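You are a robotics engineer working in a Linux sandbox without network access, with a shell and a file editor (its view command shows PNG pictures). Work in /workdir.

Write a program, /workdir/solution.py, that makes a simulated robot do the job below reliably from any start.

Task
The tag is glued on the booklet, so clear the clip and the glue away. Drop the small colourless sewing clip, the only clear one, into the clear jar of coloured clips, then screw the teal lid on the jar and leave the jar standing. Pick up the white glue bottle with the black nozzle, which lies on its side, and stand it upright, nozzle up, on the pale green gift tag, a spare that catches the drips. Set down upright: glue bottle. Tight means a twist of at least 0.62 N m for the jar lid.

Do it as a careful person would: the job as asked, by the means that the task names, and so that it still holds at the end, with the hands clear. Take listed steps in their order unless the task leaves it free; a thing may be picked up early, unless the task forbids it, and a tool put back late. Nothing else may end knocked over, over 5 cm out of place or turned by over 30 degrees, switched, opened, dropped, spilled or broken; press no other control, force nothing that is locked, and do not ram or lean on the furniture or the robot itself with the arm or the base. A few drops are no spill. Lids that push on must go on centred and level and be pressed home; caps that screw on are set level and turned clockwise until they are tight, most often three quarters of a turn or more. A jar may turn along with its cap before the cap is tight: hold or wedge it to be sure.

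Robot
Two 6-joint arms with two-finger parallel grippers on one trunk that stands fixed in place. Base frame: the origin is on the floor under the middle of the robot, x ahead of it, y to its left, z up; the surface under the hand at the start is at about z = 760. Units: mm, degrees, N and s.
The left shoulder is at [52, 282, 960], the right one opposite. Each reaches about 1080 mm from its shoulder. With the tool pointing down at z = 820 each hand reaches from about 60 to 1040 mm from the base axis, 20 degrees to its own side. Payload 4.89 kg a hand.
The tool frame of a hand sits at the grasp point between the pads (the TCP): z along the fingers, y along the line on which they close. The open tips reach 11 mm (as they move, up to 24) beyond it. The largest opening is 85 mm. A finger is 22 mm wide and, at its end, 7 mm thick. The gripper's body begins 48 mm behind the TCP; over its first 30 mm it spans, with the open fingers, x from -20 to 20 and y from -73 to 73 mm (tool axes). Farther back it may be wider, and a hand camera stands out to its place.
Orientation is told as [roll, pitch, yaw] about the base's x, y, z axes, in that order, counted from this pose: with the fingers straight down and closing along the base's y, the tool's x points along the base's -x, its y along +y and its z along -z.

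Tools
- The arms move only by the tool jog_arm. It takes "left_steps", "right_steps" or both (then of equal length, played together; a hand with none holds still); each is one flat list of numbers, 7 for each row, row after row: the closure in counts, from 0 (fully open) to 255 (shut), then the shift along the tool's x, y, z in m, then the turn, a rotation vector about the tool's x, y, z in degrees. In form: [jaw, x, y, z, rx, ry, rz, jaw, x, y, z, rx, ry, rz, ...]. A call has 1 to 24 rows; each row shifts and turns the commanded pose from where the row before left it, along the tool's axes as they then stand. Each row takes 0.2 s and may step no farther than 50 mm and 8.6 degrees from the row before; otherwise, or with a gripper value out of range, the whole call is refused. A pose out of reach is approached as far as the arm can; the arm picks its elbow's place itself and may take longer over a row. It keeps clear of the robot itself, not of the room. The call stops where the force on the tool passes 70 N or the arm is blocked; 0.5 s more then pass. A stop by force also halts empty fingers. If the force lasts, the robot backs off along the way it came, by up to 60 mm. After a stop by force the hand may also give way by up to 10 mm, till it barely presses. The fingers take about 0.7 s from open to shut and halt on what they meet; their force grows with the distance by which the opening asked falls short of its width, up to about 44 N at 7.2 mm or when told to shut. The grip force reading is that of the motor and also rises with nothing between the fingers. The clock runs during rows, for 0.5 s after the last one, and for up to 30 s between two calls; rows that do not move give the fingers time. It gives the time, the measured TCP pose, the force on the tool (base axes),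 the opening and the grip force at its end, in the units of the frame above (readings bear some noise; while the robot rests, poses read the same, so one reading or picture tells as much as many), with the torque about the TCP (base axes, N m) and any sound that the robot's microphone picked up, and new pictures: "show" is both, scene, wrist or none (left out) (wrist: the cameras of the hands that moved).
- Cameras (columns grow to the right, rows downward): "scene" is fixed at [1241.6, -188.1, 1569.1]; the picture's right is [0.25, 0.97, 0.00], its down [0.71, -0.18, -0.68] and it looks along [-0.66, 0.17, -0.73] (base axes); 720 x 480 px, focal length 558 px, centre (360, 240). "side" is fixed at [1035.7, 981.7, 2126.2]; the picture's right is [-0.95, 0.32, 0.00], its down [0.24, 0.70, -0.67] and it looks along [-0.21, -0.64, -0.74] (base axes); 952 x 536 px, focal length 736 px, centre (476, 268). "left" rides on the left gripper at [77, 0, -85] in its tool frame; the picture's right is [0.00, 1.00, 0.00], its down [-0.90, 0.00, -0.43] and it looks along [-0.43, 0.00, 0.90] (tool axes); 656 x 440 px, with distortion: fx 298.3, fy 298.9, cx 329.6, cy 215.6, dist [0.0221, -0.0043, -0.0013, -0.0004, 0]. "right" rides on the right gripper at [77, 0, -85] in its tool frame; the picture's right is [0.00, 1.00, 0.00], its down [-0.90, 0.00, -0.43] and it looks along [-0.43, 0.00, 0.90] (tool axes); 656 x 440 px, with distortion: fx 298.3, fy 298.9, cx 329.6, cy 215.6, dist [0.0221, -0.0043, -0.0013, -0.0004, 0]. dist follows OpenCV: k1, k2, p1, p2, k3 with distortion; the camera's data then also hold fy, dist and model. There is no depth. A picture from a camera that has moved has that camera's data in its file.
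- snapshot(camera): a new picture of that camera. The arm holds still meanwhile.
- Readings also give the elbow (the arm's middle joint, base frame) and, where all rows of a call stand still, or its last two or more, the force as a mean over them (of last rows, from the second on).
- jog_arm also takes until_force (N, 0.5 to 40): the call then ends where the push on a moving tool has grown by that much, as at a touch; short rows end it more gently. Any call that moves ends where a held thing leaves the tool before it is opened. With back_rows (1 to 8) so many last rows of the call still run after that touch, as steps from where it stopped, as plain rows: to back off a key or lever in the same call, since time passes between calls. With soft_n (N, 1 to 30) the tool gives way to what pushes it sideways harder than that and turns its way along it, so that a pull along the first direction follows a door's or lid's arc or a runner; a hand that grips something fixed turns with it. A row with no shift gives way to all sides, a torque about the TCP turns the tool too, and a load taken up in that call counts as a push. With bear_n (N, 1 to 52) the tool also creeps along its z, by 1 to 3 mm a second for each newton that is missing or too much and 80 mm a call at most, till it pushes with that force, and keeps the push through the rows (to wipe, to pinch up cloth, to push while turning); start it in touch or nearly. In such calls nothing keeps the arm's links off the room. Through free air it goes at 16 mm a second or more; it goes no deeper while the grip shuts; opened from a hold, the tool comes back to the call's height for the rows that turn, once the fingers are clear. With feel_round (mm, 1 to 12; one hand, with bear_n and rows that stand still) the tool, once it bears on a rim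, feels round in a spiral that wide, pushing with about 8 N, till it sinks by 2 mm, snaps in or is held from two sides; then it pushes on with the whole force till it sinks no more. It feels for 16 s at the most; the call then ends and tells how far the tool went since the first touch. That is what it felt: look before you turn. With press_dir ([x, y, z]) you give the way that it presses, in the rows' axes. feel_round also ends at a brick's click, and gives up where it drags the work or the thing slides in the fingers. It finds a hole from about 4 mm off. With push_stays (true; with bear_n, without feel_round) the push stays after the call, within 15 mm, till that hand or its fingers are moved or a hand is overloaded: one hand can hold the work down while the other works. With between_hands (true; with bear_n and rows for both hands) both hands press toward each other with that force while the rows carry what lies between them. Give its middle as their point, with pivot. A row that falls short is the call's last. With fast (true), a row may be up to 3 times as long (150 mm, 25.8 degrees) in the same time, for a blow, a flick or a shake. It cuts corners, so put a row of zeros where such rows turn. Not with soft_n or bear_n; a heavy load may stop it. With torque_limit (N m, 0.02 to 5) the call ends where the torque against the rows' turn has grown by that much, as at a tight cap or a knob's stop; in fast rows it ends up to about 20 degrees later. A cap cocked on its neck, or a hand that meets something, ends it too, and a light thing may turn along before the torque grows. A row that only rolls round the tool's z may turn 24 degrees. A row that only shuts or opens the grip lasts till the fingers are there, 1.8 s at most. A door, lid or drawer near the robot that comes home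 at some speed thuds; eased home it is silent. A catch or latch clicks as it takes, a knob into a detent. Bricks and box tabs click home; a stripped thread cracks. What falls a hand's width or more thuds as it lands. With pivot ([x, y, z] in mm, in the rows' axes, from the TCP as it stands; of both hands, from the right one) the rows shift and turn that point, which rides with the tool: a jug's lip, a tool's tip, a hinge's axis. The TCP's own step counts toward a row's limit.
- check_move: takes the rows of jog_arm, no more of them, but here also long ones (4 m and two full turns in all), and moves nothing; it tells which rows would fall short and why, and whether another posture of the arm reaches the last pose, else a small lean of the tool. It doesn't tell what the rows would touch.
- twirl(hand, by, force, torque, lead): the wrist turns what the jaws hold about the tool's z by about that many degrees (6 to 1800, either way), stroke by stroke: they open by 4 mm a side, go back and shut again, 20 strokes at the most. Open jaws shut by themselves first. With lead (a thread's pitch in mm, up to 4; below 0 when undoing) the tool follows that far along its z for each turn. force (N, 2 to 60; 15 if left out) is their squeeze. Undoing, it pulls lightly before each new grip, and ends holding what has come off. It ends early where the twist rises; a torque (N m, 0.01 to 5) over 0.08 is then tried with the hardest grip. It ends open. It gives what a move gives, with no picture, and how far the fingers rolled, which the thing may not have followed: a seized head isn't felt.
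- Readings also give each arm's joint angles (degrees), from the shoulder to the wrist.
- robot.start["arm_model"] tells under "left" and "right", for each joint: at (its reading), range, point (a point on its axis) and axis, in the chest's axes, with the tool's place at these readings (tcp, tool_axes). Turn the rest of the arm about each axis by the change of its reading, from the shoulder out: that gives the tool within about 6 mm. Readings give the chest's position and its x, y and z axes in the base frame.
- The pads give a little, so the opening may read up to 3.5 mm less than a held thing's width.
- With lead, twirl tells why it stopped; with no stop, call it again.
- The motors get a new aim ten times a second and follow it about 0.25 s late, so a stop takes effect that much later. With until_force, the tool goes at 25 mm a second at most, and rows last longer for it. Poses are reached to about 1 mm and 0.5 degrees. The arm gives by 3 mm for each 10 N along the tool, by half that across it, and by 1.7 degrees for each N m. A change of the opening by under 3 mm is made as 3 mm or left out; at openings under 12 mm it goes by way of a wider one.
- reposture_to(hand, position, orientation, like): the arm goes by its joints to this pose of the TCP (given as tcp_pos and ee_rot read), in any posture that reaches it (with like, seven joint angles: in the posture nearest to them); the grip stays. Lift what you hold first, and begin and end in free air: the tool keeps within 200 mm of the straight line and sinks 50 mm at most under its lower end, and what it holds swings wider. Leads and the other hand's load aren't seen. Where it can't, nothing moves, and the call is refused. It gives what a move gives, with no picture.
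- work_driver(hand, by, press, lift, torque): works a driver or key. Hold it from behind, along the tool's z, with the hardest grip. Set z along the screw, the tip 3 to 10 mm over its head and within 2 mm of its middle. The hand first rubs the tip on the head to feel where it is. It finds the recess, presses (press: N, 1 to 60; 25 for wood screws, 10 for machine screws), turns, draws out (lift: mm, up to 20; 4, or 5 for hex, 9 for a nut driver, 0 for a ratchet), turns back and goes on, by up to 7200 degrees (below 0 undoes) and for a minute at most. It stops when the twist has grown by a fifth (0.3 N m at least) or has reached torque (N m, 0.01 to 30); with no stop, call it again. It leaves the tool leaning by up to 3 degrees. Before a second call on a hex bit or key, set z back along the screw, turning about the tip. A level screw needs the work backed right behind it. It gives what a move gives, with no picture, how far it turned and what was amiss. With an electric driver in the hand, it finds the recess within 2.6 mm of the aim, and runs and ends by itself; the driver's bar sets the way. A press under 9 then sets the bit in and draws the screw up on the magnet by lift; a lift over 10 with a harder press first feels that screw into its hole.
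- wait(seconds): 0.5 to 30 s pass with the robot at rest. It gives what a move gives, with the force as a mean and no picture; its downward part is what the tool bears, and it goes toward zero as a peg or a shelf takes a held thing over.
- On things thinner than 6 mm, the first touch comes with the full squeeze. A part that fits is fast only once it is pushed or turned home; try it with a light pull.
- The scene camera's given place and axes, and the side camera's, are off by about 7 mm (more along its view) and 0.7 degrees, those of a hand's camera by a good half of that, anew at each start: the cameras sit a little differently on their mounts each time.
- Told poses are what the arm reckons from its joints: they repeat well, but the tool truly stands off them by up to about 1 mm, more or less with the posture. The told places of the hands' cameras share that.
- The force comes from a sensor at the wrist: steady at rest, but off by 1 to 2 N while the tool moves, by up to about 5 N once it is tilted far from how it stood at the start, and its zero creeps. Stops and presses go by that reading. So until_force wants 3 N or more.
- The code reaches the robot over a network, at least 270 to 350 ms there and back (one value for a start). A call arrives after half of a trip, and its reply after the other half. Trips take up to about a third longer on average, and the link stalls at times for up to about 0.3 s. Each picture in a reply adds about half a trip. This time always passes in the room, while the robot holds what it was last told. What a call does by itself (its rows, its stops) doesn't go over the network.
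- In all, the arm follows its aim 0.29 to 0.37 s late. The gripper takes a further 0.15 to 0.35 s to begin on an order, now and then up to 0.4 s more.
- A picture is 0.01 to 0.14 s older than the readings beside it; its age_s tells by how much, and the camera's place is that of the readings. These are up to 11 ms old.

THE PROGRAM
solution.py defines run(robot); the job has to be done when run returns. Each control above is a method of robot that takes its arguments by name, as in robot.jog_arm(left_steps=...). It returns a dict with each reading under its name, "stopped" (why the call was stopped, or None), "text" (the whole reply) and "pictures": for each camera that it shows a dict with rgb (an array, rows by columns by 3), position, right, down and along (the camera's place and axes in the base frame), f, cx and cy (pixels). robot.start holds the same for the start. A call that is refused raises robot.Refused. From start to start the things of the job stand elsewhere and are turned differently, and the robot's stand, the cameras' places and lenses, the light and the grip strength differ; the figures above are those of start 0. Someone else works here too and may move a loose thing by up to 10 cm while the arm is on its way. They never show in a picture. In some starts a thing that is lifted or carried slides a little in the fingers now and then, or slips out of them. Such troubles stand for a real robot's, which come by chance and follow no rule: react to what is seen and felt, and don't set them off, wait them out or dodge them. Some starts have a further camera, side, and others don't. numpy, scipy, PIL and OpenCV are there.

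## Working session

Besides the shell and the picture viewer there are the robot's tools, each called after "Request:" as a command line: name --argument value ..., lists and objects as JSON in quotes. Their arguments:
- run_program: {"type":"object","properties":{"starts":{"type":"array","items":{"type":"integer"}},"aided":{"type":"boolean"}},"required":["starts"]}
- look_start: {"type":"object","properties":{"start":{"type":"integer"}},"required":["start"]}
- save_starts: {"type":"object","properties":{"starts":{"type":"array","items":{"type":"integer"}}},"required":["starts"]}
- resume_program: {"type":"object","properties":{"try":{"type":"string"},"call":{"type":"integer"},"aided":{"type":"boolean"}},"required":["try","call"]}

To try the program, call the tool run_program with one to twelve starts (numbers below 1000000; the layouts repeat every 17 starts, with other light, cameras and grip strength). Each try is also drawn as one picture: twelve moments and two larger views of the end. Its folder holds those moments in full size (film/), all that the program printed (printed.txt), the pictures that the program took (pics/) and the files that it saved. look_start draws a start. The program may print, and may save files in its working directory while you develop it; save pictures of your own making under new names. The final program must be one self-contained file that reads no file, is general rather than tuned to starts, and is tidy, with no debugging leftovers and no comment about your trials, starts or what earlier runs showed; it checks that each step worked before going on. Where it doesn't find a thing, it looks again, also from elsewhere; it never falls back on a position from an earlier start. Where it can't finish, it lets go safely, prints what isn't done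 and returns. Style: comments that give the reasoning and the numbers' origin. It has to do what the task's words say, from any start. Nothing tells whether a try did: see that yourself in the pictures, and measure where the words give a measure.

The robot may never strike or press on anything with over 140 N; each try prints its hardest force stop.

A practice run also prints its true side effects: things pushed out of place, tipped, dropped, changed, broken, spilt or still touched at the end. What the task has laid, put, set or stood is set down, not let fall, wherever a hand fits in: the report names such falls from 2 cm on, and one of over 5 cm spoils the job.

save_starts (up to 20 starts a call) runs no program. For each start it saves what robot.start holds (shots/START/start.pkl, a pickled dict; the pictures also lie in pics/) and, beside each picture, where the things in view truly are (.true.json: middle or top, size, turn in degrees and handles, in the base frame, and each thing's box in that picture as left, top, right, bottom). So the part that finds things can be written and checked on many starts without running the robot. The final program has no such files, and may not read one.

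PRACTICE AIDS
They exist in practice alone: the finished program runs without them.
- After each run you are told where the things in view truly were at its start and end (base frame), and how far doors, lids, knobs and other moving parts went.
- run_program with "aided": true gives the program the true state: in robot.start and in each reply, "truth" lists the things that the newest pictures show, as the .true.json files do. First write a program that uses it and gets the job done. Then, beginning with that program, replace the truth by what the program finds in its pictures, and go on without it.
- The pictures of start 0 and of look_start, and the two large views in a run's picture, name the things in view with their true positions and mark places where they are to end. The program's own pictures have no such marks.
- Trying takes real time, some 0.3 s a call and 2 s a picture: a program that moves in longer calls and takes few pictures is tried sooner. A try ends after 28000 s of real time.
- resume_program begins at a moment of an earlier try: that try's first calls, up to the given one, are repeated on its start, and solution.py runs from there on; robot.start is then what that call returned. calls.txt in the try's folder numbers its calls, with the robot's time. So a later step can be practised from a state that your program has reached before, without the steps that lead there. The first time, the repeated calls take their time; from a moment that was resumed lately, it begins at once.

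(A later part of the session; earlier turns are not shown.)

```bash
cd /workdir && sed -n 1,420p dev/p6_job.py
```

```text
# ---------------------------------------------------------------------------------------------
# The job

ATTEMPTS = 6                # for each step; a thing may be moved or slip more than once
RIM = DESK + JAR_HEIGHT

CLIP_OPENING = 22.0
CLIP_MISFIT = 2.4           # in close views the clear clip's is about 1, or 2 where it touches the mat's print
WEDGE_MISFIT = 1.6          # stricter, since a wedge is the commoner shape
LID_OPENING = 66.0
LID_WIDTHS = 2 * LID_RADIUS - 4, 2 * LID_RADIUS + 2     # as the opening may read, with the pads' give
LID_BELOW_TCP = 24.0        # the fingertips then end 3 mm above the lid's lower edge, clear of the jar's shoulder
NECK_DEPTH = 7.0            # a centred lid slips this far over the neck before the threads meet
HOOK_TIP = 9.0              # the tipped lid's low side then reaches half way down the neck
SEARCH_STEPS, SEARCH_TURN = 14, 2.5     # it drops within some 3 degrees of the right turn
THREAD_PITCH = 3.8
TWIST_ENOUGH = 0.62 + 0.08  # what the task asks, and what the wrist's reading may be off by
TWIST_WANTED = 0.85         # well over that, and under the 1.1 at which the fingers slip round the lid
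TWIST_PER_DEGREE = 0.07     # once the lid is home; it is mostly the two arms that give
HANDOVER = np.array([600.0, 0.0, DESK + 260])           # where both hands can lie level and face each other
STROKE = 84.0               # farther round, the knuckles would meet the holding hand's camera
HOLD_HEIGHT, HOLD_DIP, HOLD_SHORT = 29.0, 17.0, 8.0     # the holding hand stays under the turning hand's fingers
HOLD_STAND_OFF = 55.0       # its fingertips are then 20 mm short of the glass

BOTTLE_OPENING = 62.0
BOTTLE_SET_BACK = 12.0      # TCP short of the bottle's axis, so that the fingertips stay off what it lies on
BOTTLE_STAND_OFF = 70.0     # the hand comes in and leaves along its fingers by this much
STAND_LEAN = 35.0           # the hand then dips as much when the bottle is upright, and its wrist clears the desk
STAND_GRIP = 68.0           # above the bottle's weight, and high enough for the camera under the hand


class Job:
    def __init__(self, robot):
        readings = dict(robot.start)
        self.left, self.right = self.hands = [Hand(robot, readings, side) for side in ("left", "right")]
        self.out = set(self.hands)          # the hands that are not parked
        self.clips = []                     # (misfit, place, azimuth) of what may be the clear clip
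        self.jar = self.lid = self.tag = None       # middles of their undersides, as last seen
        self.bottle = None                  # middle of its base, and the nozzle's direction
        self.over = SAFE                    # the TCP's height for crossing the desk
        self.first_views = []               # of the desk before the clip was taken
        self.clip_taken = self.clip_left_over_jar = False
        self.lid_taken = False
        self.turned = 0.0                   # how far the lid has been screwed on

    @property
    def lid_on_jar(self):
        return self.lid is not None and self.lid[2] > DESK + JAR_HEIGHT / 2

    # ---- looking, and keeping clear

    def use(self, *hands):
        """Parks the hands that are not named."""
        for hand in self.hands:
            if hand in self.out and hand not in hands:
                hand.park(self.over)
        self.out = set(hands)

    def note(self, view):
        """Keeps the places of all that a view shows, and returns their names."""
        found = {"bottle": find_bottle(view)}
        if found["bottle"] is not None:
            hide_bottle(view, *found["bottle"])
        found["tag"] = find_tag(view)
        if not self.lid_on_jar:
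            found.update(lid=find_lid(view), jar=find_jar(view, self.jar))
        names = {name for name in found if found[name] is not None}
        for name in names:
            setattr(self, name, found[name])
            dbg("  saw", name, found[name])
        return names

    def survey(self):
        """Looks over the whole desk with both hands; returns the names of the things seen."""
        sightings, names = [], set()
        for hand in sorted(self.hands, key=lambda hand: hand not in self.out):
            self.use(hand)
            for view in hand.survey(self.over):
                names |= self.note(view)
                sightings += self.clips_in(view, WORK_MIDDLE, WORK_HALF, WORST_MISFIT)
                if not self.clip_taken:
                    self.first_views.append(view)
        self.clips = likeliest_clips(sightings)
        return names

    def locate(self, name, hand):
        """Finds a thing afresh: from above where it was, then from other sides, then all over the desk."""
        last = getattr(self, name)
        if last is not None:
            point = last[0] + 60 * last[1] if name == "bottle" else last
            self.use(hand)
            # From 340 mm the view spans the 100 mm that the thing may have been moved.
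            for yaws in ((0, 45, -45), (90, 45, 0), (-90, -45, 0)):
                if hand.viewpoint(point, 340, yaws) and name in self.note(hand.look_at(point, 340, self.over, yaws)):
                    return
        if name not in self.survey():
            raise Trouble(f"the {name} is nowhere to be seen")

    def room(self, poses, opening, ignore=(), load=None, floor=DESK + 12):
        """The least gap that the hand, and its load (points in the tool frame), leave to the jar, the lid and the
        bottle in these poses; zero if the hand's body comes lower than the floor given."""
        solids = []
        if self.jar is not None and "jar" not in ignore:
            solids.append((self.jar, UP, JAR_HEIGHT + 5, JAR_RADIUS))
        if self.lid is not None and "lid" not in ignore and not self.lid_on_jar:
            solids.append((self.lid, UP, LID_HEIGHT, LID_RADIUS))
        if self.bottle is not None and "bottle" not in ignore:
            solids += [(*self.bottle, CAP_PROFILE[-1][0], BOTTLE_RADIUS), (*self.bottle, BOTTLE_LENGTH, 3.0)]
        tips, rest = hand_points(opening)
        if any((pos + rest @ rot.T)[:, 2].min() < floor for pos, rot in poses):
            return 0.0
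        local = np.vstack([tips, rest] + ([] if load is None else [load]))
        points = np.vstack([pos + local @ rot.T for pos, rot in poses])
        return min((gap_to(points, *solid) for solid in solids), default=np.inf)

    def let_go(self):
        """Sets down what is held and draws both hands clear; the jar's holder last."""
        for hand in sorted(self.out, key=lambda hand: hand.rot[2, 2]):
            if hand.holds() and np.linalg.norm(hand.pos - hand.taken_at[0]) > 8:
                hand.put_back()
            hand.release(min(max(hand.opening + 20, CLIP_OPENING), WIDE_OPEN) if hand.holds() else hand.opening)
            with contextlib.suppress(Trouble):
                if hand.pos[2] < SAFE - 10:
                    hand.back_off(60)
            with contextlib.suppress(Trouble):
                hand.park(self.over)
        self.out = set()

    # ---- the clip

    def clips_in(self, view, middle, half, misfit=CLIP_MISFIT):
        """What a view shows that may be the clear clip, but for what is in the jar or a part of the bottle."""
        clips = find_clips(view, middle, half, CLIP_FLAT)
        if self.clip_taken:
            # If it has fallen it may lie on its side. Much else on the desk has that shape, but was there before.
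            clips = distinct(clips + [clip for clip in find_clips(view, middle, half, CLIP_ON_SIDE)
                                      if clip[0] < WEDGE_MISFIT and is_new(clip[1], self.first_views)])
        clips = [clip for clip in clips if clip[0] < misfit]
        if self.jar is not None:
            clips = [clip for clip in clips if apart(clip[1], self.jar) > JAR_RADIUS + 3]
        if self.bottle is not None:
            bottle = silhouette(view, lathed(BODY_PROFILE, *self.bottle))
            clips = [clip for clip in clips if outside(bottle, view.pixels([clip[1]])) > 0]
        return clips

    def clip_grasp(self, place, direction):
        """The hand, pose, opening and the clip's place in the tool frame for the plainest grasp within reach; or None.

        Far out on the mat the hand has to lean: best along the clip, where a corner of each pad still gets down
        to it. It may also stand askew, since the closing pads turn so light a thing square.
        """
        leans = sorted(itertools.product((0, -15, 15, -30, 30), (0, -12, 12, -24, 24, -36, 36), (0, -7, 7)),
                       key=lambda lean: abs(lean[0]) / 15 + abs(lean[1]) / 18 + abs(lean[2]) / 5)
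        hands = sorted(self.hands, key=lambda hand: apart(hand.points[0], place) - 60 * (hand in self.out))
        direction = (direction + 90) % 180 - 90
        for gap in (4.0, 0.1):
            for (skew, pitch, roll), hand, flip in itertools.product(leans, hands, (0, 180)):
                rot = pointing_down(direction + skew + flip) @ turn((0, 1, 0), pitch) @ turn((1, 0, 0), roll)
                opening = CLIP_OPENING + CLIP_LENGTH * abs(np.sin(np.radians(skew)))
                corner = -np.sign(rot[2, 0]) * min(10.0, abs(pitch) / 2)
                held = np.array([corner, 0.0, tip_reach(CLIP_WIDTH)])
                pose = at(place, MAT) - rot @ held, rot
                pose = raised(pose, MAT - (pose[0] + hand_points(opening)[0] @ rot.T)[:, 2].min())
                if (self.room([pose], opening, floor=DESK + 30) >= gap
                        and hand.reaches(raised(pose, 60), raised(pose, -5)) is not None):
                    return hand, pose, opening, held
        return None

    def come_to_clip(self):
        """Brings a hand over the clip, and returns its grasp once a close look from there confirms it; or None."""
        surveyed = False
        for _ in range(16):
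            if not self.clips and not surveyed:
                self.survey()
                surveyed = True
            if not self.clips:
                break
            _, place, direction = self.clips[0]
            self.clips = [clip for clip in self.clips if apart(clip[1], place) > 15]
            grasp = self.clip_grasp(place, direction)
            if grasp is None:
                continue
            hand, pose, opening, held = grasp
            dbg("clip", place, direction, hand.side, pose[0], held)
            self.use(hand)
            hand.set_opening(60)        # wide, so that the camera sees between the fingers
            hover = raised(pose, 55)
            hand.travel(*hover, self.over if apart(hand.pos, hover[0]) > 20 else hover[0][2])
            close = self.clips_in(hand.look(), place, 130)
            dbg("  close", close)
            if close and apart(close[0][1], place) < 4 and abs((close[0][2] - direction + 90) % 180 - 90) < 12:
                return hand, (pose[0] + at(close[0][1] - place, 0), pose[1]), opening, held
            if not close:
                # Not there, or no longer: a wider view shows whether it has been moved.
                close = [clip for clip in self.clips_in(hand.look_at(place, 300, self.over), place, 160)
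                         if apart(clip[1], place) > 15]
            self.clips = close[:2] + self.clips
        return None

    def drop_clip(self):
        if self.jar is None:
            self.locate("jar", self.left)
        grasp = self.come_to_clip()
        if grasp is None:
            if self.clip_left_over_jar:
                return          # it left the fingers over the jar, and it is nowhere on the desk
            raise Trouble("the clear clip is nowhere to be seen within reach")
        hand, pose, opening, held = grasp
        self.clips.insert(0, (0.0, pose[0] + pose[1] @ held, azimuth(pose[1][:, 0])))     # for another attempt
        hand.set_opening(opening)
        hand.move(*raised(pose, 16), step=12.0)
        if not hand.feel(*raised(pose, -6)) or hand.pos[2] > pose[0][2] + 3.5:
            raise Trouble("the fingertips did not come down beside the clip")
        hand.move(hand.pos + UP)        # just off the mat, so that the fingers can close
        hand.grasp("clip", 5.0, 15.0)
        self.clip_taken = True
        try:
            hand.rise(SAFE - 25)
            self.bring_to_mouth(hand, held)
            hand.release(CLIP_WIDTH + 8)
        finally:
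            self.clip_left_over_jar = not hand.holds() and apart(hand.pos, self.jar) < 2 * JAR_RADIUS
        hand.rise(SAFE)
        hand.set_opening(WIDE_OPEN)

        # The clip can hardly be seen among the others, but it would be on the desk had it missed.
        self.clips = self.clips_in(hand.look_at(self.jar, 260, self.over), self.jar, 130)
        if self.clips:
            raise Trouble("the clip seems to lie beside the jar")

    def bring_to_mouth(self, hand, held):
        """The opening fingers would jam in the 40 mm mouth, so they stay just above it. A clip that was taken by
        the pads' corner hangs up to 8 mm lower than they do."""
        rot = pointing_down(self.come_to_jar(hand, held))
        mouth = at(self.jar, RIM + 3.0 + 0.8 * abs(held[0])) - rot @ held
        hand.move(mouth + 14 * UP, rot, step=12.0)
        if hand.feel(mouth):
            hand.move(hand.pos + 2 * UP)
        place, strength = jar_near(hand.look(), self.jar, 6)
        dbg("at mouth", place - self.jar, strength, hand.pos - mouth)
        if strength < 0.01 or apart(place, self.jar) > 4 or not hand.holds():
            raise Trouble("the clip is not over the jar's mouth")

    def come_to_jar(self, hand, held):
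        """Carries a load to above the open jar, till a look from there confirms the jar's place; returns the yaw."""
        for _ in range(5):
            yaws = sorted(range(-90, 91, 30), key=abs)
            poses = [(at(self.jar, SAFE - 15) - pointing_down(yaw) @ at(held, 0), pointing_down(yaw)) for yaw in yaws]
            choice = next((k for k, pose in enumerate(poses) if hand.reaches(pose, raised(pose, -40)) is not None), None)
            if choice is None:
                raise Trouble(f"the jar is out of the {hand.side} hand's reach")
            hand.travel(*poses[choice], SAFE - 15, step=25.0)
            found = find_jar(hand.look(), self.jar)
            dbg("over jar", found, self.jar)
            if found is None:
                found = find_jar(hand.look_at(self.jar, 340, SAFE), self.jar)
                if found is None:
                    raise Trouble("the jar is no longer in sight")
            elif apart(found, self.jar) < 6:
                self.jar = found
                return yaws[choice]
            self.jar = found
        raise Trouble("the jar's place could not be confirmed")

    # ---- the lid

    def plan_screwing(self):
        """Which hand holds the jar and from where, and which turns the lid from which yaw.

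        The holder comes in low from its own side. The turning hand keeps its camera on the far side of the jar
        from it, and its knuckles 45 degrees or more round from the holder's camera.
        """
        plans = []
        for holder, bearing in itertools.product(self.hands, range(90, 141, 5)):
            turner = self.left if holder is self.right else self.right
            bearing *= -holder.outward
            hold = self.holding_pose(bearing)
            way = [(hold[0] - back * heading(bearing), hold[1]) for back in (HOLD_STAND_OFF, HOLD_STAND_OFF / 2, 0)]
            gap = self.room(way, WIDE_OPEN, ["jar"], floor=DESK + 6)
            top = at(self.jar, RIM + LID_BELOW_TCP)
            first = bearing - 180 + STROKE / 2
            strokes = [(top + rise * UP, pointing_down(first - by)) for rise, by in ((45, 0), (-10, 0), (-10, STROKE))]
            if (gap > 1 and holder.reaches(raised(way[0], 110), *way) is not None and turner.reaches(*strokes) is not None
                    and (self.lid_on_jar or self.lid_grasp(turner, first) is not None)):
                # Best is a holder with room to both sides and its wrist well above the desk.
                wrist = holder.forward(holder.solve(*hold))[2][3, 2] - DESK
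                plans.append((2 * min(gap, 20) + min(wrist, 160) - abs(abs(bearing) - 110) / 5 + 5 * (holder is self.right),
                              holder, bearing, turner, first))
        if not plans:
            raise Trouble("the hands cannot both get at the jar")
        return max(plans, key=lambda plan: plan[0])[1:]

    def holding_pose(self, bearing):
        rot = tool_axes(heading(bearing) - np.tan(np.radians(HOLD_DIP)) * UP, UP)
        return at(self.jar, DESK + HOLD_HEIGHT) - HOLD_SHORT * heading(bearing), rot

    def hold_jar(self, holder, bearing):
        """Takes the jar from the side, checking its place on the way in, since a touch would only push it."""
        holder.set_opening(WIDE_OPEN)
        pos, rot = self.holding_pose(bearing)
        holder.travel(pos - HOLD_STAND_OFF * heading(bearing) + 80 * UP, rot, self.over)
        for height in (80, 0):
            pos, rot = self.holding_pose(bearing)
            if holder.feel(pos - HOLD_STAND_OFF * heading(bearing) + height * UP, rot, force=8.0, step=12.0):
                raise Trouble("the holding hand met something on its way to the jar")
            self.jar_in(holder.look(), 8)
        holder.move(*self.holding_pose(bearing), step=12.0)
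        holder.grasp("jar", 2 * JAR_RADIUS - 5, 2 * JAR_RADIUS + 2)

    def lid_grasp(self, hand, yaw):
        """A grasp on the lid on the desk, as near to this yaw as the things beside it allow, or None."""
        poses = ((self.lid + LID_BELOW_TCP * UP, pointing_down(yaw + by)) for by in sorted(range(-180, 180, 15), key=abs))
        return next((pose for pose in poses if self.room([pose], LID_OPENING, ["lid"]) > 5
                     and hand.reaches(raised(pose, 45), pose) is not None), None)

    def come_to_lid(self, hand, yaw):
        """Brings the hand over the lid on the desk, till a look confirms the lid's place."""
        confirmed = False
        for _ in range(4):
            pose = self.lid_grasp(hand, yaw)
            if pose is None:
                raise Trouble(f"the {hand.side} hand cannot get at the lid")
            hand.set_opening(WIDE_OPEN)
            hand.travel(*raised(pose, 40), self.over if apart(hand.pos, pose[0]) > 15 else pose[0][2] + 40)
            close = find_lid(hand.look())
            dbg("over lid", close, self.lid)
            if close is None and confirmed:
                return      # glare spoils the close look, but the wide one has just shown it here
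            found = find_lid(hand.look_at(self.lid, 340, self.over)) if close is None else close
            if found is None:
                raise Trouble("the lid is no longer in sight")
            self.lid, confirmed = found, apart(found, self.lid) < 5
            if close is not None and confirmed:
                return
        raise Trouble("the lid's place could not be confirmed")

    def pick_lid(self, hand, yaw):
        if not self.lid_on_jar:
            self.come_to_lid(hand, yaw)
        grip = self.lid + LID_BELOW_TCP * UP
        hand.set_opening(LID_OPENING)
        hand.move(grip + 16 * UP, step=12.0)
        if hand.feel(grip) and hand.pos[2] > grip[2] + 3:
            raise Trouble("the fingertips did not come down beside the lid")
        hand.grasp("lid", *LID_WIDTHS)
        self.lid_taken = True
        if self.lid_on_jar and self.lid_is_caught(hand):
            raise Trouble("the lid is stuck on the jar")
        hand.rise(SAFE - 20)

    def lid_is_caught(self, hand):
        """Lifts the lid off the neck, but not where it would pull the jar up with it."""
        caught = hand.feel(hand.pos + 12 * UP, force=12.0)
        dbg("caught", caught, hand.pos, hand.read("wrist_force"))
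        return caught

    def lid_in_hand(self, hand, view):
        """The held lid's foot and axis in the tool frame."""
        found = find_lid_near(view, hand.pos + LID_BELOW_TCP * hand.rot[:, 2], -hand.rot[:, 2])
        if found is None:
            raise Trouble("the lid does not show between the fingers")
        foot, axis = hand.rot.T @ (found[0] - hand.pos), hand.rot.T @ found[1]
        dbg("lid in hand", foot, axis)
        # Slid up by more than 8 mm, it would leave the fingertips to land on the jar's shoulder.
        if abs(foot[0]) > 8 or not LID_BELOW_TCP - 8 < foot[2] < LID_BELOW_TCP + 7 or abs(axis[0]) > 0.2:
            raise Trouble("the lid has slid too far in the fingers")
        return at((foot[0], 0.0), foot[2]), axis

    def lid_is_upturned(self, hand):
        """Feels whether the lid on the desk lies open side up: the shut fingers then meet nothing half way down."""
        self.come_to_lid(hand, 0)
        hand.set_opening(0)
        hand.move(self.lid + (tip_reach(0) + LID_HEIGHT + 10) * UP, step=12.0)
        touched = hand.feel(self.lid + (tip_reach(0) + LID_HEIGHT / 2) * UP)
        dbg("upturned?", not touched, hand.pos)
        hand.rise(SAFE)
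        return not touched

    def right_lid(self):
        """A lid that has fallen may lie open side up. Passing it to the other hand, palm to palm, turns it over."""
        giver, taker = sorted(self.hands, key=lambda hand: apart(hand.points[0], self.lid))
        self.use(giver)
        if not self.lid_is_upturned(giver):
            return
        clearance = bare_desk(giver.look_at(at((660.0, 0.0), DESK), 420, self.over))
        spots = np.array([(x, y, DESK) for x in range(560, 701, 20) for y in range(-120, 121, 20)])
        spot = spots[np.argmax(np.minimum(clearance(spots), 70) + spots[:, 1] * giver.outward / 20)]
        end = spot + LID_BELOW_TCP * UP, pointing_down()
        across = heading(-90 * giver.outward)
        self.pick_lid(giver, 0)
        giver.travel(HANDOVER, tool_axes(across, UP), self.over, step=25.0)
        foot, _ = self.lid_in_hand(giver, giver.look())
        # The two pairs of fingers stand crosswise, and each reaches 9 mm over the lid from its own side.
        grasp = giver.pos + giver.rot @ foot + (LID_BELOW_TCP - LID_HEIGHT) * across, tool_axes(-across, -heading(0))
        self.use(giver, taker)
        taker.set_opening(LID_OPENING)
        taker.travel(*drawn_back(grasp, 60), self.over)
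        if taker.feel(*grasp, force=6.0, step=5.0):
            raise Trouble("the hands met before the lid was between the fingers")
        taker.grasp("lid", *LID_WIDTHS)
        taker.taken_at = end
        giver.release(LID_OPENING)
        giver.back_off(60)
        self.use(taker)
        taker.travel(*raised(end, 40), self.over, step=25.0)
        taker.set_down(*end, 8.0)
        taker.release(LID_OPENING)
        self.lid = spot

    def seat_lid(self, hand, yaw):
        """Sets the held lid on the jar's neck, and lets go of it there."""
        rim = at(self.jar, RIM)
        for aside in (0.0, 1.5, -1.5, 0.0):         # hooking it on makes up for some 1.5 mm to either side
            hand.travel(rim + (LID_BELOW_TCP + 22) * UP, pointing_down(yaw), SAFE - 23, step=25.0)
            foot, axis = self.lid_in_hand(hand, hand.look())
            level = pointing_down(yaw) @ turn((0, 1, 0), np.degrees(np.arcsin(axis[0])))
            if self.hook_lid(hand, rim + aside * level[:, 1], level, foot) or self.lid_is_caught(hand):
                hand.release(LID_OPENING)
                self.lid = rim - NECK_DEPTH * UP
                return
```

```bash
cd /workdir && sed -n 420,720p dev/p6_job.py
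```

```text
                return
        raise Trouble("the lid does not find the jar's neck")

    def hook_lid(self, hand, rim, level, foot):
        """Works the lid over the neck; tells whether it went down.

        It has under 1 mm of play and drops only at certain turns, 30 degrees apart. So it is tipped, its low side is
        drawn against the neck, which centres it, and it is turned backwards under a light push till it drops.
        """
        def press(rows):
            if hand.jog(rows + [[0] * 6], bear_n=12, pivot=[float(v) for v in foot]) or not hand.holds():
                raise Trouble("the hand was stopped while it set the lid on")
            dbg("   press", hand.pos + hand.rot @ foot - rim, hand.read("wrist_force"), hand.read("wrist_torque") - idle)
            return top - (hand.pos + hand.rot @ foot)[2], abs(hand.read("wrist_torque")[2] - idle)

        tipped = level @ turn((0, 1, 0), -HOOK_TIP)         # low on the camera's side, so the wrist leans off the holder
        on_rim = rim + 3 * level[:, 0] - tipped @ foot
        hand.move(on_rim + 9 * UP, tipped, step=10.0)
        idle = hand.read("wrist_torque")[2]
        hand.feel(on_rim - 8 * UP, tipped, step=2.0)
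        top = max((hand.pos + hand.rot @ foot)[2], RIM - 2)
        dbg("lid touch", hand.pos - on_rim, hand.read("wrist_force"))
        # 2 mm past the middle, which draws it against the neck with about 5 N; then back to a third of the tip.
        sunk, twist = press([[-1, 0, 0, 0, 0, 0]] * 5 + [[0] * 6] * 2 + [[0, 0, 0, 0, HOOK_TIP * 2 / 9, 0]] * 3)
        for _ in range(SEARCH_STEPS):
            if sunk > NECK_DEPTH / 2 or twist > 0.25:
                break
            sunk, twist = press([[0, 0, 0, 0, 0, -SEARCH_TURN]])
        unwedge = SEARCH_TURN if twist > 0.25 else 0.0
        sunk, _ = press([[0.4, 0, 0, 0, HOOK_TIP / 9, unwedge / 3]] * 3 + [[0] * 6] * 2)
        return sunk > NECK_DEPTH - 2

    def lid_sits_level(self, hand, yaw):
        """Looks from just above whether the lid on the jar is level and down on the neck."""
        hand.set_opening(LID_OPENING)
        hand.travel(self.lid + (LID_BELOW_TCP + 20) * UP, pointing_down(yaw), SAFE - 32, step=15.0)
        found = find_lid_near(hand.look(), self.lid, UP)
        dbg("seated", found, self.lid, self.jar)
        if found is None:
            raise Trouble("the lid does not show on the jar")
        seat = at(self.jar, RIM - NECK_DEPTH - THREAD_PITCH * self.turned / 360)
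        level = self.turned > 0 or found[1][2] > np.cos(np.radians(5)) and np.linalg.norm(found[0] - seat) < 4.5
        self.lid = seat if level else found[0]
        return level

    def screw_lid(self, hand, first):
        """Turns the lid clockwise, stroke by stroke, till the wrist feels that it is tight; False if it jams."""
        while self.turned < 900:
            hand.move(self.lid + LID_BELOW_TCP * UP, pointing_down(first), step=5.0)
            stroke, twist = self.turn_lid(hand)
            jammed = self.turned == 0 and twist > TWIST_ENOUGH      # a true thread takes most of a turn
            if not jammed:
                hand.release(LID_OPENING)
                self.turned += stroke
                self.lid[2] = RIM - NECK_DEPTH - THREAD_PITCH * min(self.turned / 360, 1.0)
                if twist > TWIST_ENOUGH:
                    return True
            # Back by the same rows: the load leaves the arm off its commanded pose till it next moves.
            hand.jog([[0, 0, 0, 0, 0, -stroke / 6]] * 6)
            if jammed:
                hand.release(LID_OPENING)
                return False
        raise Trouble("the lid does not get tight")

    def turn_lid(self, hand):
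        """Grips the lid and turns it by one stroke at most; returns the turn and the greatest twist."""
        idle = hand.read("wrist_torque")[2]
        hand.grasp("lid", *LID_WIDTHS)
        stroke, twist = 0.0, 0.0
        while stroke < STROKE - 1 and twist < TWIST_WANTED - 0.04:
            # The twist is read at rest after each short turn, so that it cannot overshoot by much. The first turn
            # is the shortest, since the last stroke may have left the lid nearly tight.
            step = float(np.clip((TWIST_WANTED - twist) / TWIST_PER_DEGREE, 2.0, STROKE - stroke + 1 if stroke else 6.0))
            if hand.jog([[0, 0, THREAD_PITCH * step / 360, 0, 0, step]]) or not hand.holds():
                raise Trouble("the hand was stopped while it turned the lid")
            stroke += step
            before, twist = twist, max(twist, hand.read("wrist_torque")[2] - idle)
            dbg("   turn", round(self.turned + stroke), round(hand.read("wrist_torque")[2] - idle, 2), hand.pos, hand.read("wrist_force"))
            if TWIST_ENOUGH < twist < before + 0.01:
                break       # a weaker grip slips round the lid here, but past what is needed
        return stroke, twist

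    def jar_in(self, view, reach):
        """Renews the jar's place from a close view: by its rings, or by the lid where that hides too much of them."""
        place, strength = jar_near(view, self.jar, reach)
        dbg("jar_in", strength, place, self.jar)
        if strength < 0.01:
            place = find_lid(view, self.lid[2]) if self.lid_on_jar else None
        if place is None or apart(place, self.jar) > reach:
            raise Trouble("the jar is no longer where it was")
        self.jar = at(place, DESK)

    def locate_jar_and_lid(self):
        """An earlier attempt may have left the lid on the jar; its size in the picture tells how high it lies."""
        hand = min(self.hands, key=lambda hand: apart(hand.points[0], self.jar) - 200 * (hand in self.out))
        self.use(hand)
        view = hand.look_at(self.jar, 340, self.over)
        on_top = find_lid(view, RIM - NECK_DEPTH)
        if on_top is not None and apart(on_top, self.jar) < 130:
            self.lid, self.jar = on_top, jar_near(view, at(on_top, DESK), 16)[0]
            return
        if self.lid_on_jar:
            self.lid, self.turned = at(self.lid, DESK), 0.0
        for name in {"jar", "lid"} - self.note(view):
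            self.locate(name, hand)

    def close_jar(self):
        self.locate_jar_and_lid()
        if self.lid_taken and not self.lid_on_jar:
            self.right_lid()
        holder, bearing, turner, first = self.plan_screwing()
        dbg("plan", holder.side, bearing, first)
        self.use(holder)
        self.hold_jar(holder, bearing)
        self.use(holder, turner)
        # The arms' readings disagree by a mm or two, so the turning hand looks for itself.
        self.jar_in(turner.look_at(self.jar + 54 * UP, 150, self.over, [first - STROKE / 2]), 6)
        for _ in range(4):
            if self.lid_on_jar and self.lid_sits_level(turner, first) and self.screw_lid(turner, first):
                break
            self.pick_lid(turner, first - STROKE / 2)
            self.seat_lid(turner, first - STROKE / 2)
        else:
            raise Trouble("the lid does not take the thread")
        turner.move(at(turner.pos, SAFE + 40), pointing_down(first - STROKE / 2))
        self.use(holder)
        holder.release(WIDE_OPEN)
        holder.move(holder.pos - HOLD_STAND_OFF * heading(bearing), step=15.0)
        self.jar_in(holder.look(), 6)       # the closed jar still stands in its place

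    # ---- the bottle

    def bottle_grasp(self, base, axis, side, along=STAND_GRIP, lean=STAND_LEAN):
        """A grasp from one side of the bottle. A positive lean has the wrist towards the nozzle and the camera
        towards the base."""
        z = turn(np.cross(side, axis), lean) @ -side
        return base + along * axis - BOTTLE_SET_BACK * z, tool_axes(z, side)

    def fits(self, pose, gap):
        """Whether the open hand can come to this pose on the bottle, and leave it, with that much room."""
        return self.room([pose, drawn_back(pose, BOTTLE_STAND_OFF)], BOTTLE_OPENING, ["bottle"]) > gap

    def carry(self, hand, start, end, base, axis):
        """Poses that lead the bottle low from one pose of the hand to above another, or None if there are none."""
        load = (lathed(BODY_PROFILE, base, axis) - start[0]) @ start[1]
        for lift in (25, 50, 95) if upright(axis) else (50, 70, 95, 130):
            height = max(start[0][2] + lift, end[0][2] + 25)
            lifted, above = (at(start[0], height), start[1]), (at(end[0], height), end[1])
            way = [lifted] + between(lifted, above, 10)
            if (min((pos + load @ rot.T)[:, 2].min() for pos, rot in way) > DESK + 18
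                    and self.room(way, 2 * BOTTLE_RADIUS, ["bottle"], load) > 15):
                poses = drawn_back(start, BOTTLE_STAND_OFF), start, *way, end, drawn_back(end, BOTTLE_STAND_OFF)
                return None if hand.reaches(*poses) is None else way
        return None

    def plan_standing(self, hand, base, axis):
        """The hand, grasp, way and end pose that stand the bottle on the tag, or None."""
        # The camera ends 30 mm over the desk, so the hand comes from the near side, off the cluttered mat.
        sides = [-heading(yaw) for yaw in sorted(range(-105, 106, 15), key=abs)]
        ends = [self.bottle_grasp(self.tag, UP, side) for side in sides]
        for side in sides if upright(axis) else [UP]:
            grasp = self.bottle_grasp(base, axis, side)
            if hand.solve(*grasp) is None or not self.fits(grasp, 8):
                continue
            turns = [np.linalg.norm(rotation_between(grasp[1], end[1])) for end in ends]
            for end in (ends[k] for k in np.argsort(turns) if turns[k] < 125):
                way = self.carry(hand, grasp, end, base, axis) if self.fits(end, 12) else None
                if way is not None:
                    return hand, grasp, way, end
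        return None

    def plan_relay(self, base, axis, clearance):
        """The hand, grasp, way and end pose that lay the bottle on bare desk, whence it can be stood; or None."""
        grasps = [self.bottle_grasp(base, axis, UP, 55.0, lean) for lean in (-35, -25, -42, -15, 15, 25, 35)]
        spots = [(np.array([x, y, LYING_LEVEL - 2]), by) for x in range(560, 801, 30) for y in range(-420, 301, 30)
                 for by in range(-90, 91, 30)]
        spots.sort(key=lambda spot: apart(spot[0], base) + apart(spot[0], self.tag) / 2 + 1.5 * abs(spot[1]))
        for next_hand, hand in itertools.product((self.right, self.left), repeat=2):
            usable = [grasp for grasp in grasps
                      if hand.reaches(drawn_back(grasp, BOTTLE_STAND_OFF), grasp) is not None and self.fits(grasp, 4)]
            for grasp, (middle, by) in itertools.product(usable[:2], spots):
                swung = turn(UP, by)
                new_axis = swung @ axis
                new_base = middle - 70 * new_axis
                end = new_base + swung @ (grasp[0] - base), swung @ grasp[1]
                # The open fingers need 42 mm to either side of the axis.
                if (clearance(new_base + np.arange(0, BOTTLE_LENGTH, 12)[:, None] * new_axis).min() > 48
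                        and self.fits(end, 15)):
                    way = self.carry(hand, grasp, end, base, axis)
                    if way is not None and self.plan_standing(next_hand, new_base, new_axis) is not None:
                        return hand, grasp, way, end
        return None

    def confirm_bottle(self, view):
        base, axis = self.bottle
        if upright(axis):
            found = find_upright_bottle(view, base, axis)
            there = found is not None and apart(found[0], base) < 10 and found[1][2] > np.cos(np.radians(8))
        else:
            there = lies_at(view, base, axis)
        if not there:
            raise Trouble("the bottle is not where it should be")

    def pick_bottle(self, hand, grasp):
        """Takes the bottle; returns its base and axis in the tool frame."""
        base, axis = self.bottle
        self.use(hand)
        hand.set_opening(WIDE_OPEN)
        hand.travel(*drawn_back(grasp, BOTTLE_STAND_OFF), self.over)
        self.confirm_bottle(hand.look())
        hand.set_opening(BOTTLE_OPENING)
        hand.move(*drawn_back(grasp, 50), step=15.0)
        if hand.feel(*grasp, force=5.0, step=5.0) and np.linalg.norm(hand.pos - grasp[0]) > 4:
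            raise Trouble("the fingers met something beside the bottle")
        self.confirm_bottle(hand.look())
        hand.grasp("bottle", 2 * BOTTLE_RADIUS - 5, 2 * BOTTLE_RADIUS + 3)
        return hand.rot.T @ (base - hand.pos), hand.rot.T @ axis

    def relay_bottle(self, hand, grasp, way, end):
        base, axis = self.pick_bottle(hand, grasp)
        hand.follow(way, 20.0)
        hand.set_down(*end, 12.0)
        self.bottle = hand.pos + hand.rot @ base, hand.rot @ axis
        hand.release(BOTTLE_OPENING)
        hand.back_off(BOTTLE_STAND_OFF)

    def raise_bottle(self, hand, grasp, way, end):
        """Stands the bottle on the tag; tells whether a look afterwards shows it there."""
        base, axis = self.pick_bottle(hand, grasp)
        hand.follow(way, 15.0)
        view = hand.look()
        found = find_upright_bottle(view, hand.pos + hand.rot @ base, hand.rot @ axis) if hand.holds() else None
        if found is None:
            raise Trouble("the bottle does not show between the fingers")
        hide_bottle(view, *found)
        tag = find_tag(view)
        dbg("bottle in hand", found, tag, self.tag)
        # The hand makes up for what the bottle has tipped between the pads, as far as its camera clears the desk.
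        base, across = hand.rot.T @ (found[0] - hand.pos), hand.rot[:, 1]
        rot = turn(across, np.degrees(np.arcsin(np.cross(found[1], UP) @ across))) @ hand.rot
        for place in (tag, self.tag):
            pose = None if place is None else (place - rot @ base, rot)
            if pose and self.room([pose], BOTTLE_OPENING, ["bottle"]) > 8 and hand.reaches(raised(pose, 25), pose) is not None:
                break
        else:
            raise Trouble("the bottle has tipped too far in the fingers")
        hand.set_down(*pose, 20.0)
        self.bottle = at(place, DESK), UP
        hand.release(BOTTLE_OPENING)
        hand.back_off(BOTTLE_STAND_OFF)
        view = hand.look()
        self.confirm_bottle(view)
        return on_tag(view, self.bottle[0])

    def stand_bottle(self):
        self.over = DESK + BOTTLE_LENGTH + 70       # from now on the bottle may be standing
        for _ in range(5):
            self.locate("bottle", self.right)
            base, axis = self.bottle
            # A tag beside the bottle was in that view too, unless the bottle hides it.
            if self.tag is None or apart(self.tag, base) > 150:
                self.locate("tag", self.right)
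            elif upright(axis) and on_tag(self.right.look_at(base, 340, self.over), base):
                return
            plan = self.plan_standing(self.right, base, axis) or self.plan_standing(self.left, base, axis)
            if plan is not None:
                if self.raise_bottle(*plan):
                    return
                continue
            if not upright(axis):
                self.use(self.right)
                clearance = bare_desk(self.right.look_at(np.array([680.0, -150.0, DESK]), 420, self.over))
                plan = self.plan_relay(base, axis, clearance)
            if plan is None:
                raise Trouble("there is no way to bring the bottle to the tag")
            self.relay_bottle(*plan)
        raise Trouble("the bottle does not come to stand on the tag")


def run(robot):
    job = Job(robot)
    steps = [(job.survey, "look the desk over"), (job.drop_clip, "drop the clear clip into the jar"),
             (job.close_jar, "screw the lid on the jar"), (job.stand_bottle, "stand the glue bottle on the green tag")]
    for number, (step, words) in enumerate(steps):
        for _ in range(ATTEMPTS):
            try:
                step()
                break
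            except (Trouble, robot.Refused) as trouble:
                print(f"Could not {words}: {trouble}.")
                dbg("TROUBLE", trouble)
                job.let_go()
        else:
            print("Not done: " + "; ".join(words for _, words in steps[number:]) + ".")
            return
    job.let_go()
    print("Done.")
```

```bash
cd /workdir && cat dev/p5_hand.py dev/t39.py dev/off.py dev/inj.py dev/x.py dev/dbg.py
```

```text
# ---------------------------------------------------------------------------------------------
# The hands

SAFE = DESK + 135           # TCP height at which the fingertips, and a lid in them, clear the jar by 40 mm


class Hand(Arm):
    """An arm with its camera, and what its fingers hold."""

    def __init__(self, robot, readings, side):
        super().__init__(robot, readings, side)
        told = robot.start["pictures"][side]
        axes = np.column_stack([told["right"], told["down"], told["along"]])
        self.mount = np.r_[self.rot.T @ (told["position"] - self.pos), rotation_between(self.rot, axes)]
        self.desk_tint = None
        self.taken_at = None        # the pose in which the held thing last rested on something

    def look(self):
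        self.readings.update(self.robot.wait(seconds=0.5))      # the arm settles, so the pose fits the picture
        picture = self.robot.snapshot(camera=self.side)["pictures"][self.side]
        view = View(picture, self.pos, self.rot, self.opening, self.mount)
        if self.desk_tint is not None:
            view.balance(self.desk_tint)
        dbg_view(self, picture)
        return view

    def survey(self, over):
        """Four views of the arm's half of the desk. The first survey also calibrates the camera.

        The first view takes in the desk's near strip; the others show the mat with the hand turned three ways.
        """
        self.set_opening(WIDE_OPEN)
        views = []
        for x, y, height, yaw in ((620, 200, 260, 0), (830, 160, 190, 0), (840, 150, 200, -90), (780, 60, 200, 90)):
            self.travel(np.array([x, y * self.outward, DESK + height]), pointing_down(yaw * self.outward), over)
            views.append(self.look())
        if self.desk_tint is None:
            self.mount = find_mount(views, self.mount)
            strip = Plan(views[0], (680.0, 200.0 * self.outward), 100, DESK, 2.0)       # mostly bare desk
            self.desk_tint = np.median(strip.red[strip.seen]), np.median(strip.blue[strip.seen])
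            dbg_mount(self)
            for view in views:
                view.balance(self.desk_tint)
        return views

    def viewpoint(self, point, distance, yaws):
        """A pose within reach from which the camera has the point well above the fingers in its picture."""
        sight = unit([-0.21, 0.0, 1.0])         # 12 degrees off the fingers' direction: about row 145 of 440
        outwards = heading(azimuth(point - self.points[0]))
        for lean, yaw in itertools.product((0, 15, 30, 45), yaws):
            rot = turn(np.cross(outwards, UP), lean) @ pointing_down(yaw)
            pos = point - rot @ (self.mount[:3] + distance * sight)
            if self.solve(pos, rot) is not None:
                return pos, rot
        return None

    def look_at(self, point, distance, over, yaws=(0, -45, 45, -90, 90)):
        pose = self.viewpoint(point, distance, yaws)
        if pose is None:
            raise Trouble(f"the {self.side} camera cannot get a view of {np.round(point)}")
        self.travel(*pose, over)
        return self.look()

    def grasp(self, what, least, most):
        """Shuts the fingers; the opening tells whether the thing is between them."""
        self.set_opening(0)
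        self.taken_at = self.pos, self.rot
        dbg("grasp", what, self.opening, self.pos)
        if not least <= self.opening <= most:
            raise Trouble(f"the fingers shut to {self.opening:.0f} mm, which is not the {what}")

    def holds(self):
        return self.taken_at is not None and self.opening > 3

    def release(self, opening):
        self.set_opening(opening)
        self.taken_at = None

    def back_off(self, distance):
        self.move(self.pos - distance * self.rot[:, 2], step=15.0)

    def set_down(self, pos, rot, play):
        """Lowers what is held till it rests; it should do so within `play` of this pose."""
        self.move(pos + (play + 2) * UP, rot, step=12.0)
        touched = self.feel(pos - play * UP, rot)
        dbg("set_down", touched, self.pos - pos, self.read("wrist_force"), self.read("wrist_torque"))
        if not touched or not self.holds():
            raise Trouble("nothing was felt to take the weight")
        self.taken_at = self.pos, self.rot

    def put_back(self):
        """Sets what is held down where it last rested or, if the way there is barred, straight below."""
        pos, rot = self.taken_at
        with contextlib.suppress(Trouble):
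            self.travel(pos + 25 * UP, rot, max(self.pos[2], SAFE - 20), step=20.0)
        if self.holds():
            self.feel(at(self.pos, pos[2] - 20))


def hand_points(opening):
    """Points on the hand in the tool frame: the fingertips, and all the rest.

    The fingers and the palm are as the task gives them; the camera's housing, the box opposite it and the
    wrist were measured in the scene camera's pictures.
    """
    half, tip = opening / 2, tip_reach(opening)
    tips = [(x, side * y, z) for side in (-1, 1) for x in (-11, 0, 11)
            for y, z in ((half, tip), (half + 7, tip), (half + 11, tip - 20))]
    rest = [(x, side * y, z) for side in (-1, 1) for x in (-20, 20)
            for y, z in ((half + 24, tip - 42), (58 + half / 3, -48), (73, -75), (30, -48), (0, -48))]
    rest += itertools.product((63, 83, 103), (-20, 0, 20), (-118, -98, -78))
    rest += [(x, y, z) for x, z in ((-44, -72), (-51, -112)) for y in (-16, 16)]
    rest += [(*(40 * heading(angle))[:2], z) for angle in range(0, 360, 45) for z in (-100, -140, -190, -240)]
    return np.array(tips, float), np.array(rest, float)


def gap_to(points, foot, axis, length, radius):
    """The least distance from the points to a cylinder."""
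    along = (points - foot) @ axis
    beside = np.linalg.norm(points - foot - along[:, None] * axis, axis=1) - radius
    beyond = np.maximum(along - length, -along)
    return float(np.hypot(np.maximum(beside, 0), np.maximum(beyond, 0)).min())


def between(start, end, count):
    """Evenly spaced poses that lead from one pose to another."""
    spin = rotation_between(start[1], end[1])
    return [(start[0] + (end[0] - start[0]) * k / count, start[1] @ turn(spin, k / count)) for k in range(1, count + 1)]


def raised(pose, by):
    return pose[0] + by * UP, pose[1]


def drawn_back(pose, by):
    return pose[0] - by * pose[1][:, 2], pose[1]


exec(open('/workdir/dev/off.py').read())
for n in (0,3,7,12):
  J,T=fakejob(n)
  for H in ([600,0,1020],[550,0,1000],[650,0,1000]):
    for giver,taker in ((J.left,J.right),(J.right,J.left)):
        across=heading(-90*giver.outward); g=np.array(H,float),tool_axes(across,UP); t=g[0]+36*across,tool_axes(-across,-heading(0))
        print(n,H,giver.side,giver.reaches(g,drawn_back(g,60)),taker.reaches(drawn_back(t,60),t))
  if n==3: break
# offline helpers: loads the parts and saved views
import sys,glob,json,os,pickle,time
from PIL import Image
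os.chdir('/workdir'); sys.path.insert(0,'/workdir/dev')
from mont import mont
for f in sorted(glob.glob('dev/p[1-9]_*.py')): exec(compile(open(f).read(),f,'exec'))
np.set_printoptions(precision=2,suppress=True,linewidth=200)
def dbg(*a): pass
def loud():
    global dbg
    dbg=print
def rundir(r,s): return f'runs/{int(r):03d}_start{s}'
def view(d,n):
    w=pickle.load(open(f'{d}/v{n:03d}.pkl','rb')); p=w['p']; p['rgb']=cv2.imdecode(p['rgb'],1)
    mount,tint=pickle.load(open(f'{d}/mount_{w["side"]}.pkl','rb'))
    v=View(p,w['pos'],w['rot'],w['opening'],mount); v.balance(tint); v.rgb=p['rgb']; v.side=w['side']; v.opening_=w['opening']; return v
def allviews(d): return [view(d,int(f[-7:-4])) for f in sorted(glob.glob(d+'/v???.pkl'))]
def show(d,ns,cols=3,scale=0.8):
    ims=[]
    for n in ns:
        im=view(d,n).rgb.copy(); cv2.putText(im,str(n),(5,20),0,0.7,(255,255,0),2); ims.append(im)
    mont(ims,'view/a.png',cols,scale)
def truth(s):
    T={}
    for f in glob.glob(f'shots/{s%17}/pics/*.true.json'):
        for t in json.load(open(f))['things']:
            n=t['name']
            if n=='sewing clip' and (t['tilt']!=0 or t['foot_top_z'][0]!=762): continue
            if n in('plain gift tag','tag end') and t['centre'][1]>100: continue
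            T[n]=t
    if 'jar lid' not in T: T['jar lid']={'centre':list(np.add(T['clip jar']['centre'],(0,130,-27)))}
    if 'glue bottle' not in T: T['glue bottle']={'centre':list(np.add(T['clip jar']['centre'],(201,-16,-11)))}
    return T
def rgbat(v,pts): return cv2.remap(v.rgb,v.pixels(pts).astype(np.float32),None,cv2.INTER_LINEAR)
class Fake:
    def __init__(s,n): s.start=pickle.load(open(f'shots/{n%17}/start.pkl','rb'))
def fakejob(n):
    J=Job(Fake(n)); T=truth(n); g=lambda k:np.array(T[k]['centre'],float)
    J.jar=at(g('clip jar'),DESK); J.lid=at(g('jar lid'),DESK); J.bottle=(at(g('glue bottle')-73*heading(56),781),heading(56))
    J.tag=g('plain gift tag')+((g('tag end')-g('plain gift tag'))/3 if 'tag end' in T else 0)
    return J,T

# ---- practice only: lets the held thing go in mid-carry, once for each kind listed
_INJ={'todo':None,'what':None,'rng':None,'left':0}
_jog0=Arm.jog; _grasp0=Hand.grasp
def _grasp(self,what,a,b):
    _grasp0(self,what,a,b)
    if _INJ['rng'] is None:
        _INJ['rng']=np.random.default_rng(int(abs(self.robot.start['pictures']['scene']['position'][0])*1000)); _INJ['todo']=list(INJECT)
    _INJ['what']=None
    if what!='jar' and _INJ['todo'] and _INJ['todo'][0][0]==what and (what!='lid' or self.pos[2]<800):
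        _,lo,hi=_INJ['todo'].pop(0); _INJ['what']=(what,self.side); _INJ['left']=int(_INJ['rng'].integers(lo,hi+1))
def _jog(self,rows,**o):
    if _INJ['what'] and _INJ['what'][1]==self.side and self.closure==255 and not o:
        if len(rows)>_INJ['left']:
            k=_INJ['left']; what=_INJ['what'][0]; _INJ['what']=None
            c=int(np.interp(self.opening+9,OPENINGS,CLOSURES)); flat=[]
            for i,row in enumerate(rows[:min(k+4,24)]): flat+=[255 if i<k else c,*(float(v)/1000 for v in row[:3]),*(float(v) for v in row[3:])]
            flat+=[c,0,0,0,0,0,0]*min(3,24-len(flat)//7)
            self.readings.update(self.robot.jog_arm(**{f"{self.side}_steps":flat})); _jog0(self,[[0]*6])
            dbg('INJECTED',what,self.pos,self.opening); return 'stopped: practice drop'
        _INJ['left']-=len(rows)
    elif self.closure!=255 and _INJ['what'] and _INJ['what'][1]==self.side: _INJ['what']=None
    return _jog0(self,rows,**o)
Arm.jog=_jog; Hand.grasp=_grasp

# ---- practice only: lets the held thing go in mid-carry, once for each kind listed
_INJ={'todo':None,'what':None,'rng':None,'left':0}
_jog0=Arm.jog; _grasp0=Hand.grasp
def _grasp(self,what,a,b):
    _grasp0(self,what,a,b)
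    if _INJ['rng'] is None:
        _INJ['rng']=np.random.default_rng(int(abs(self.robot.start['pictures']['scene']['position'][0])*1000)); _INJ['todo']=list(INJECT)
    _INJ['what']=None
    if what!='jar' and _INJ['todo'] and _INJ['todo'][0][0]==what and (what!='lid' or self.pos[2]<800):
        _,lo,hi=_INJ['todo'].pop(0); _INJ['what']=(what,self.side); _INJ['left']=int(_INJ['rng'].integers(lo,hi+1))
def _jog(self,rows,**o):
    if _INJ['what'] and _INJ['what'][1]==self.side and self.closure==255 and not o:
        if len(rows)>_INJ['left']:
            k=_INJ['left']; what=_INJ['what'][0]; _INJ['what']=None
            c=int(np.interp(self.opening+9,OPENINGS,CLOSURES)); flat=[]
            for i,row in enumerate(rows[:min(k+4,24)]): flat+=[255 if i<k else c,*(float(v)/1000 for v in row[:3]),*(float(v) for v in row[3:])]
            flat+=[c,0,0,0,0,0,0]*min(3,24-len(flat)//7)
            self.readings.update(self.robot.jog_arm(**{f"{self.side}_steps":flat})); _jog0(self,[[0]*6])
            dbg('INJECTED',what,self.pos,self.opening); return 'stopped: practice drop'
        _INJ['left']-=len(rows)
    elif self.closure!=255 and _INJ['what'] and _INJ['what'][1]==self.side: _INJ['what']=None
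    return _jog0(self,rows,**o)
Arm.jog=_jog; Hand.grasp=_grasp
INJECT=[('lid',2,11)]
_hook0=Job.hook_lid; _H=[0]
def _hook(self,hand,rim,level,foot):
    _H[0]+=1
    return _hook0(self,hand,rim+(4*level[:,1] if _H[0]==1 else 0),level,foot)
Job.hook_lid=_hook
import pickle as _pk
np.set_printoptions(precision=1,suppress=True,linewidth=200)
_R={'n':0,'readings':{}}
def dbg(*a):
    with open('log.txt','a') as f: print('%.0f'%_R['readings'].get('t',0),*[(np.round(x,2).tolist() if isinstance(x,np.ndarray) else round(x,3) if isinstance(x,float) else x) for x in a],file=f)
def dbg_view(h,p):
    _R['readings']=h.readings; _R['n']+=1
    _pk.dump(dict(p={k:(v if k!='rgb' else cv2.imencode('.png',v)[1]) for k,v in p.items()},pos=h.pos,rot=h.rot,opening=h.opening,mount=h.mount,tint=h.desk_tint,side=h.side),open('v%03d.pkl'%_R['n'],'wb'))
    dbg('view',_R['n'],h.side,h.pos)
def dbg_mount(h):
    _pk.dump((h.mount,h.desk_tint),open('mount_%s.pkl'%h.side,'wb')); dbg('mount',h.side,h.mount)
```

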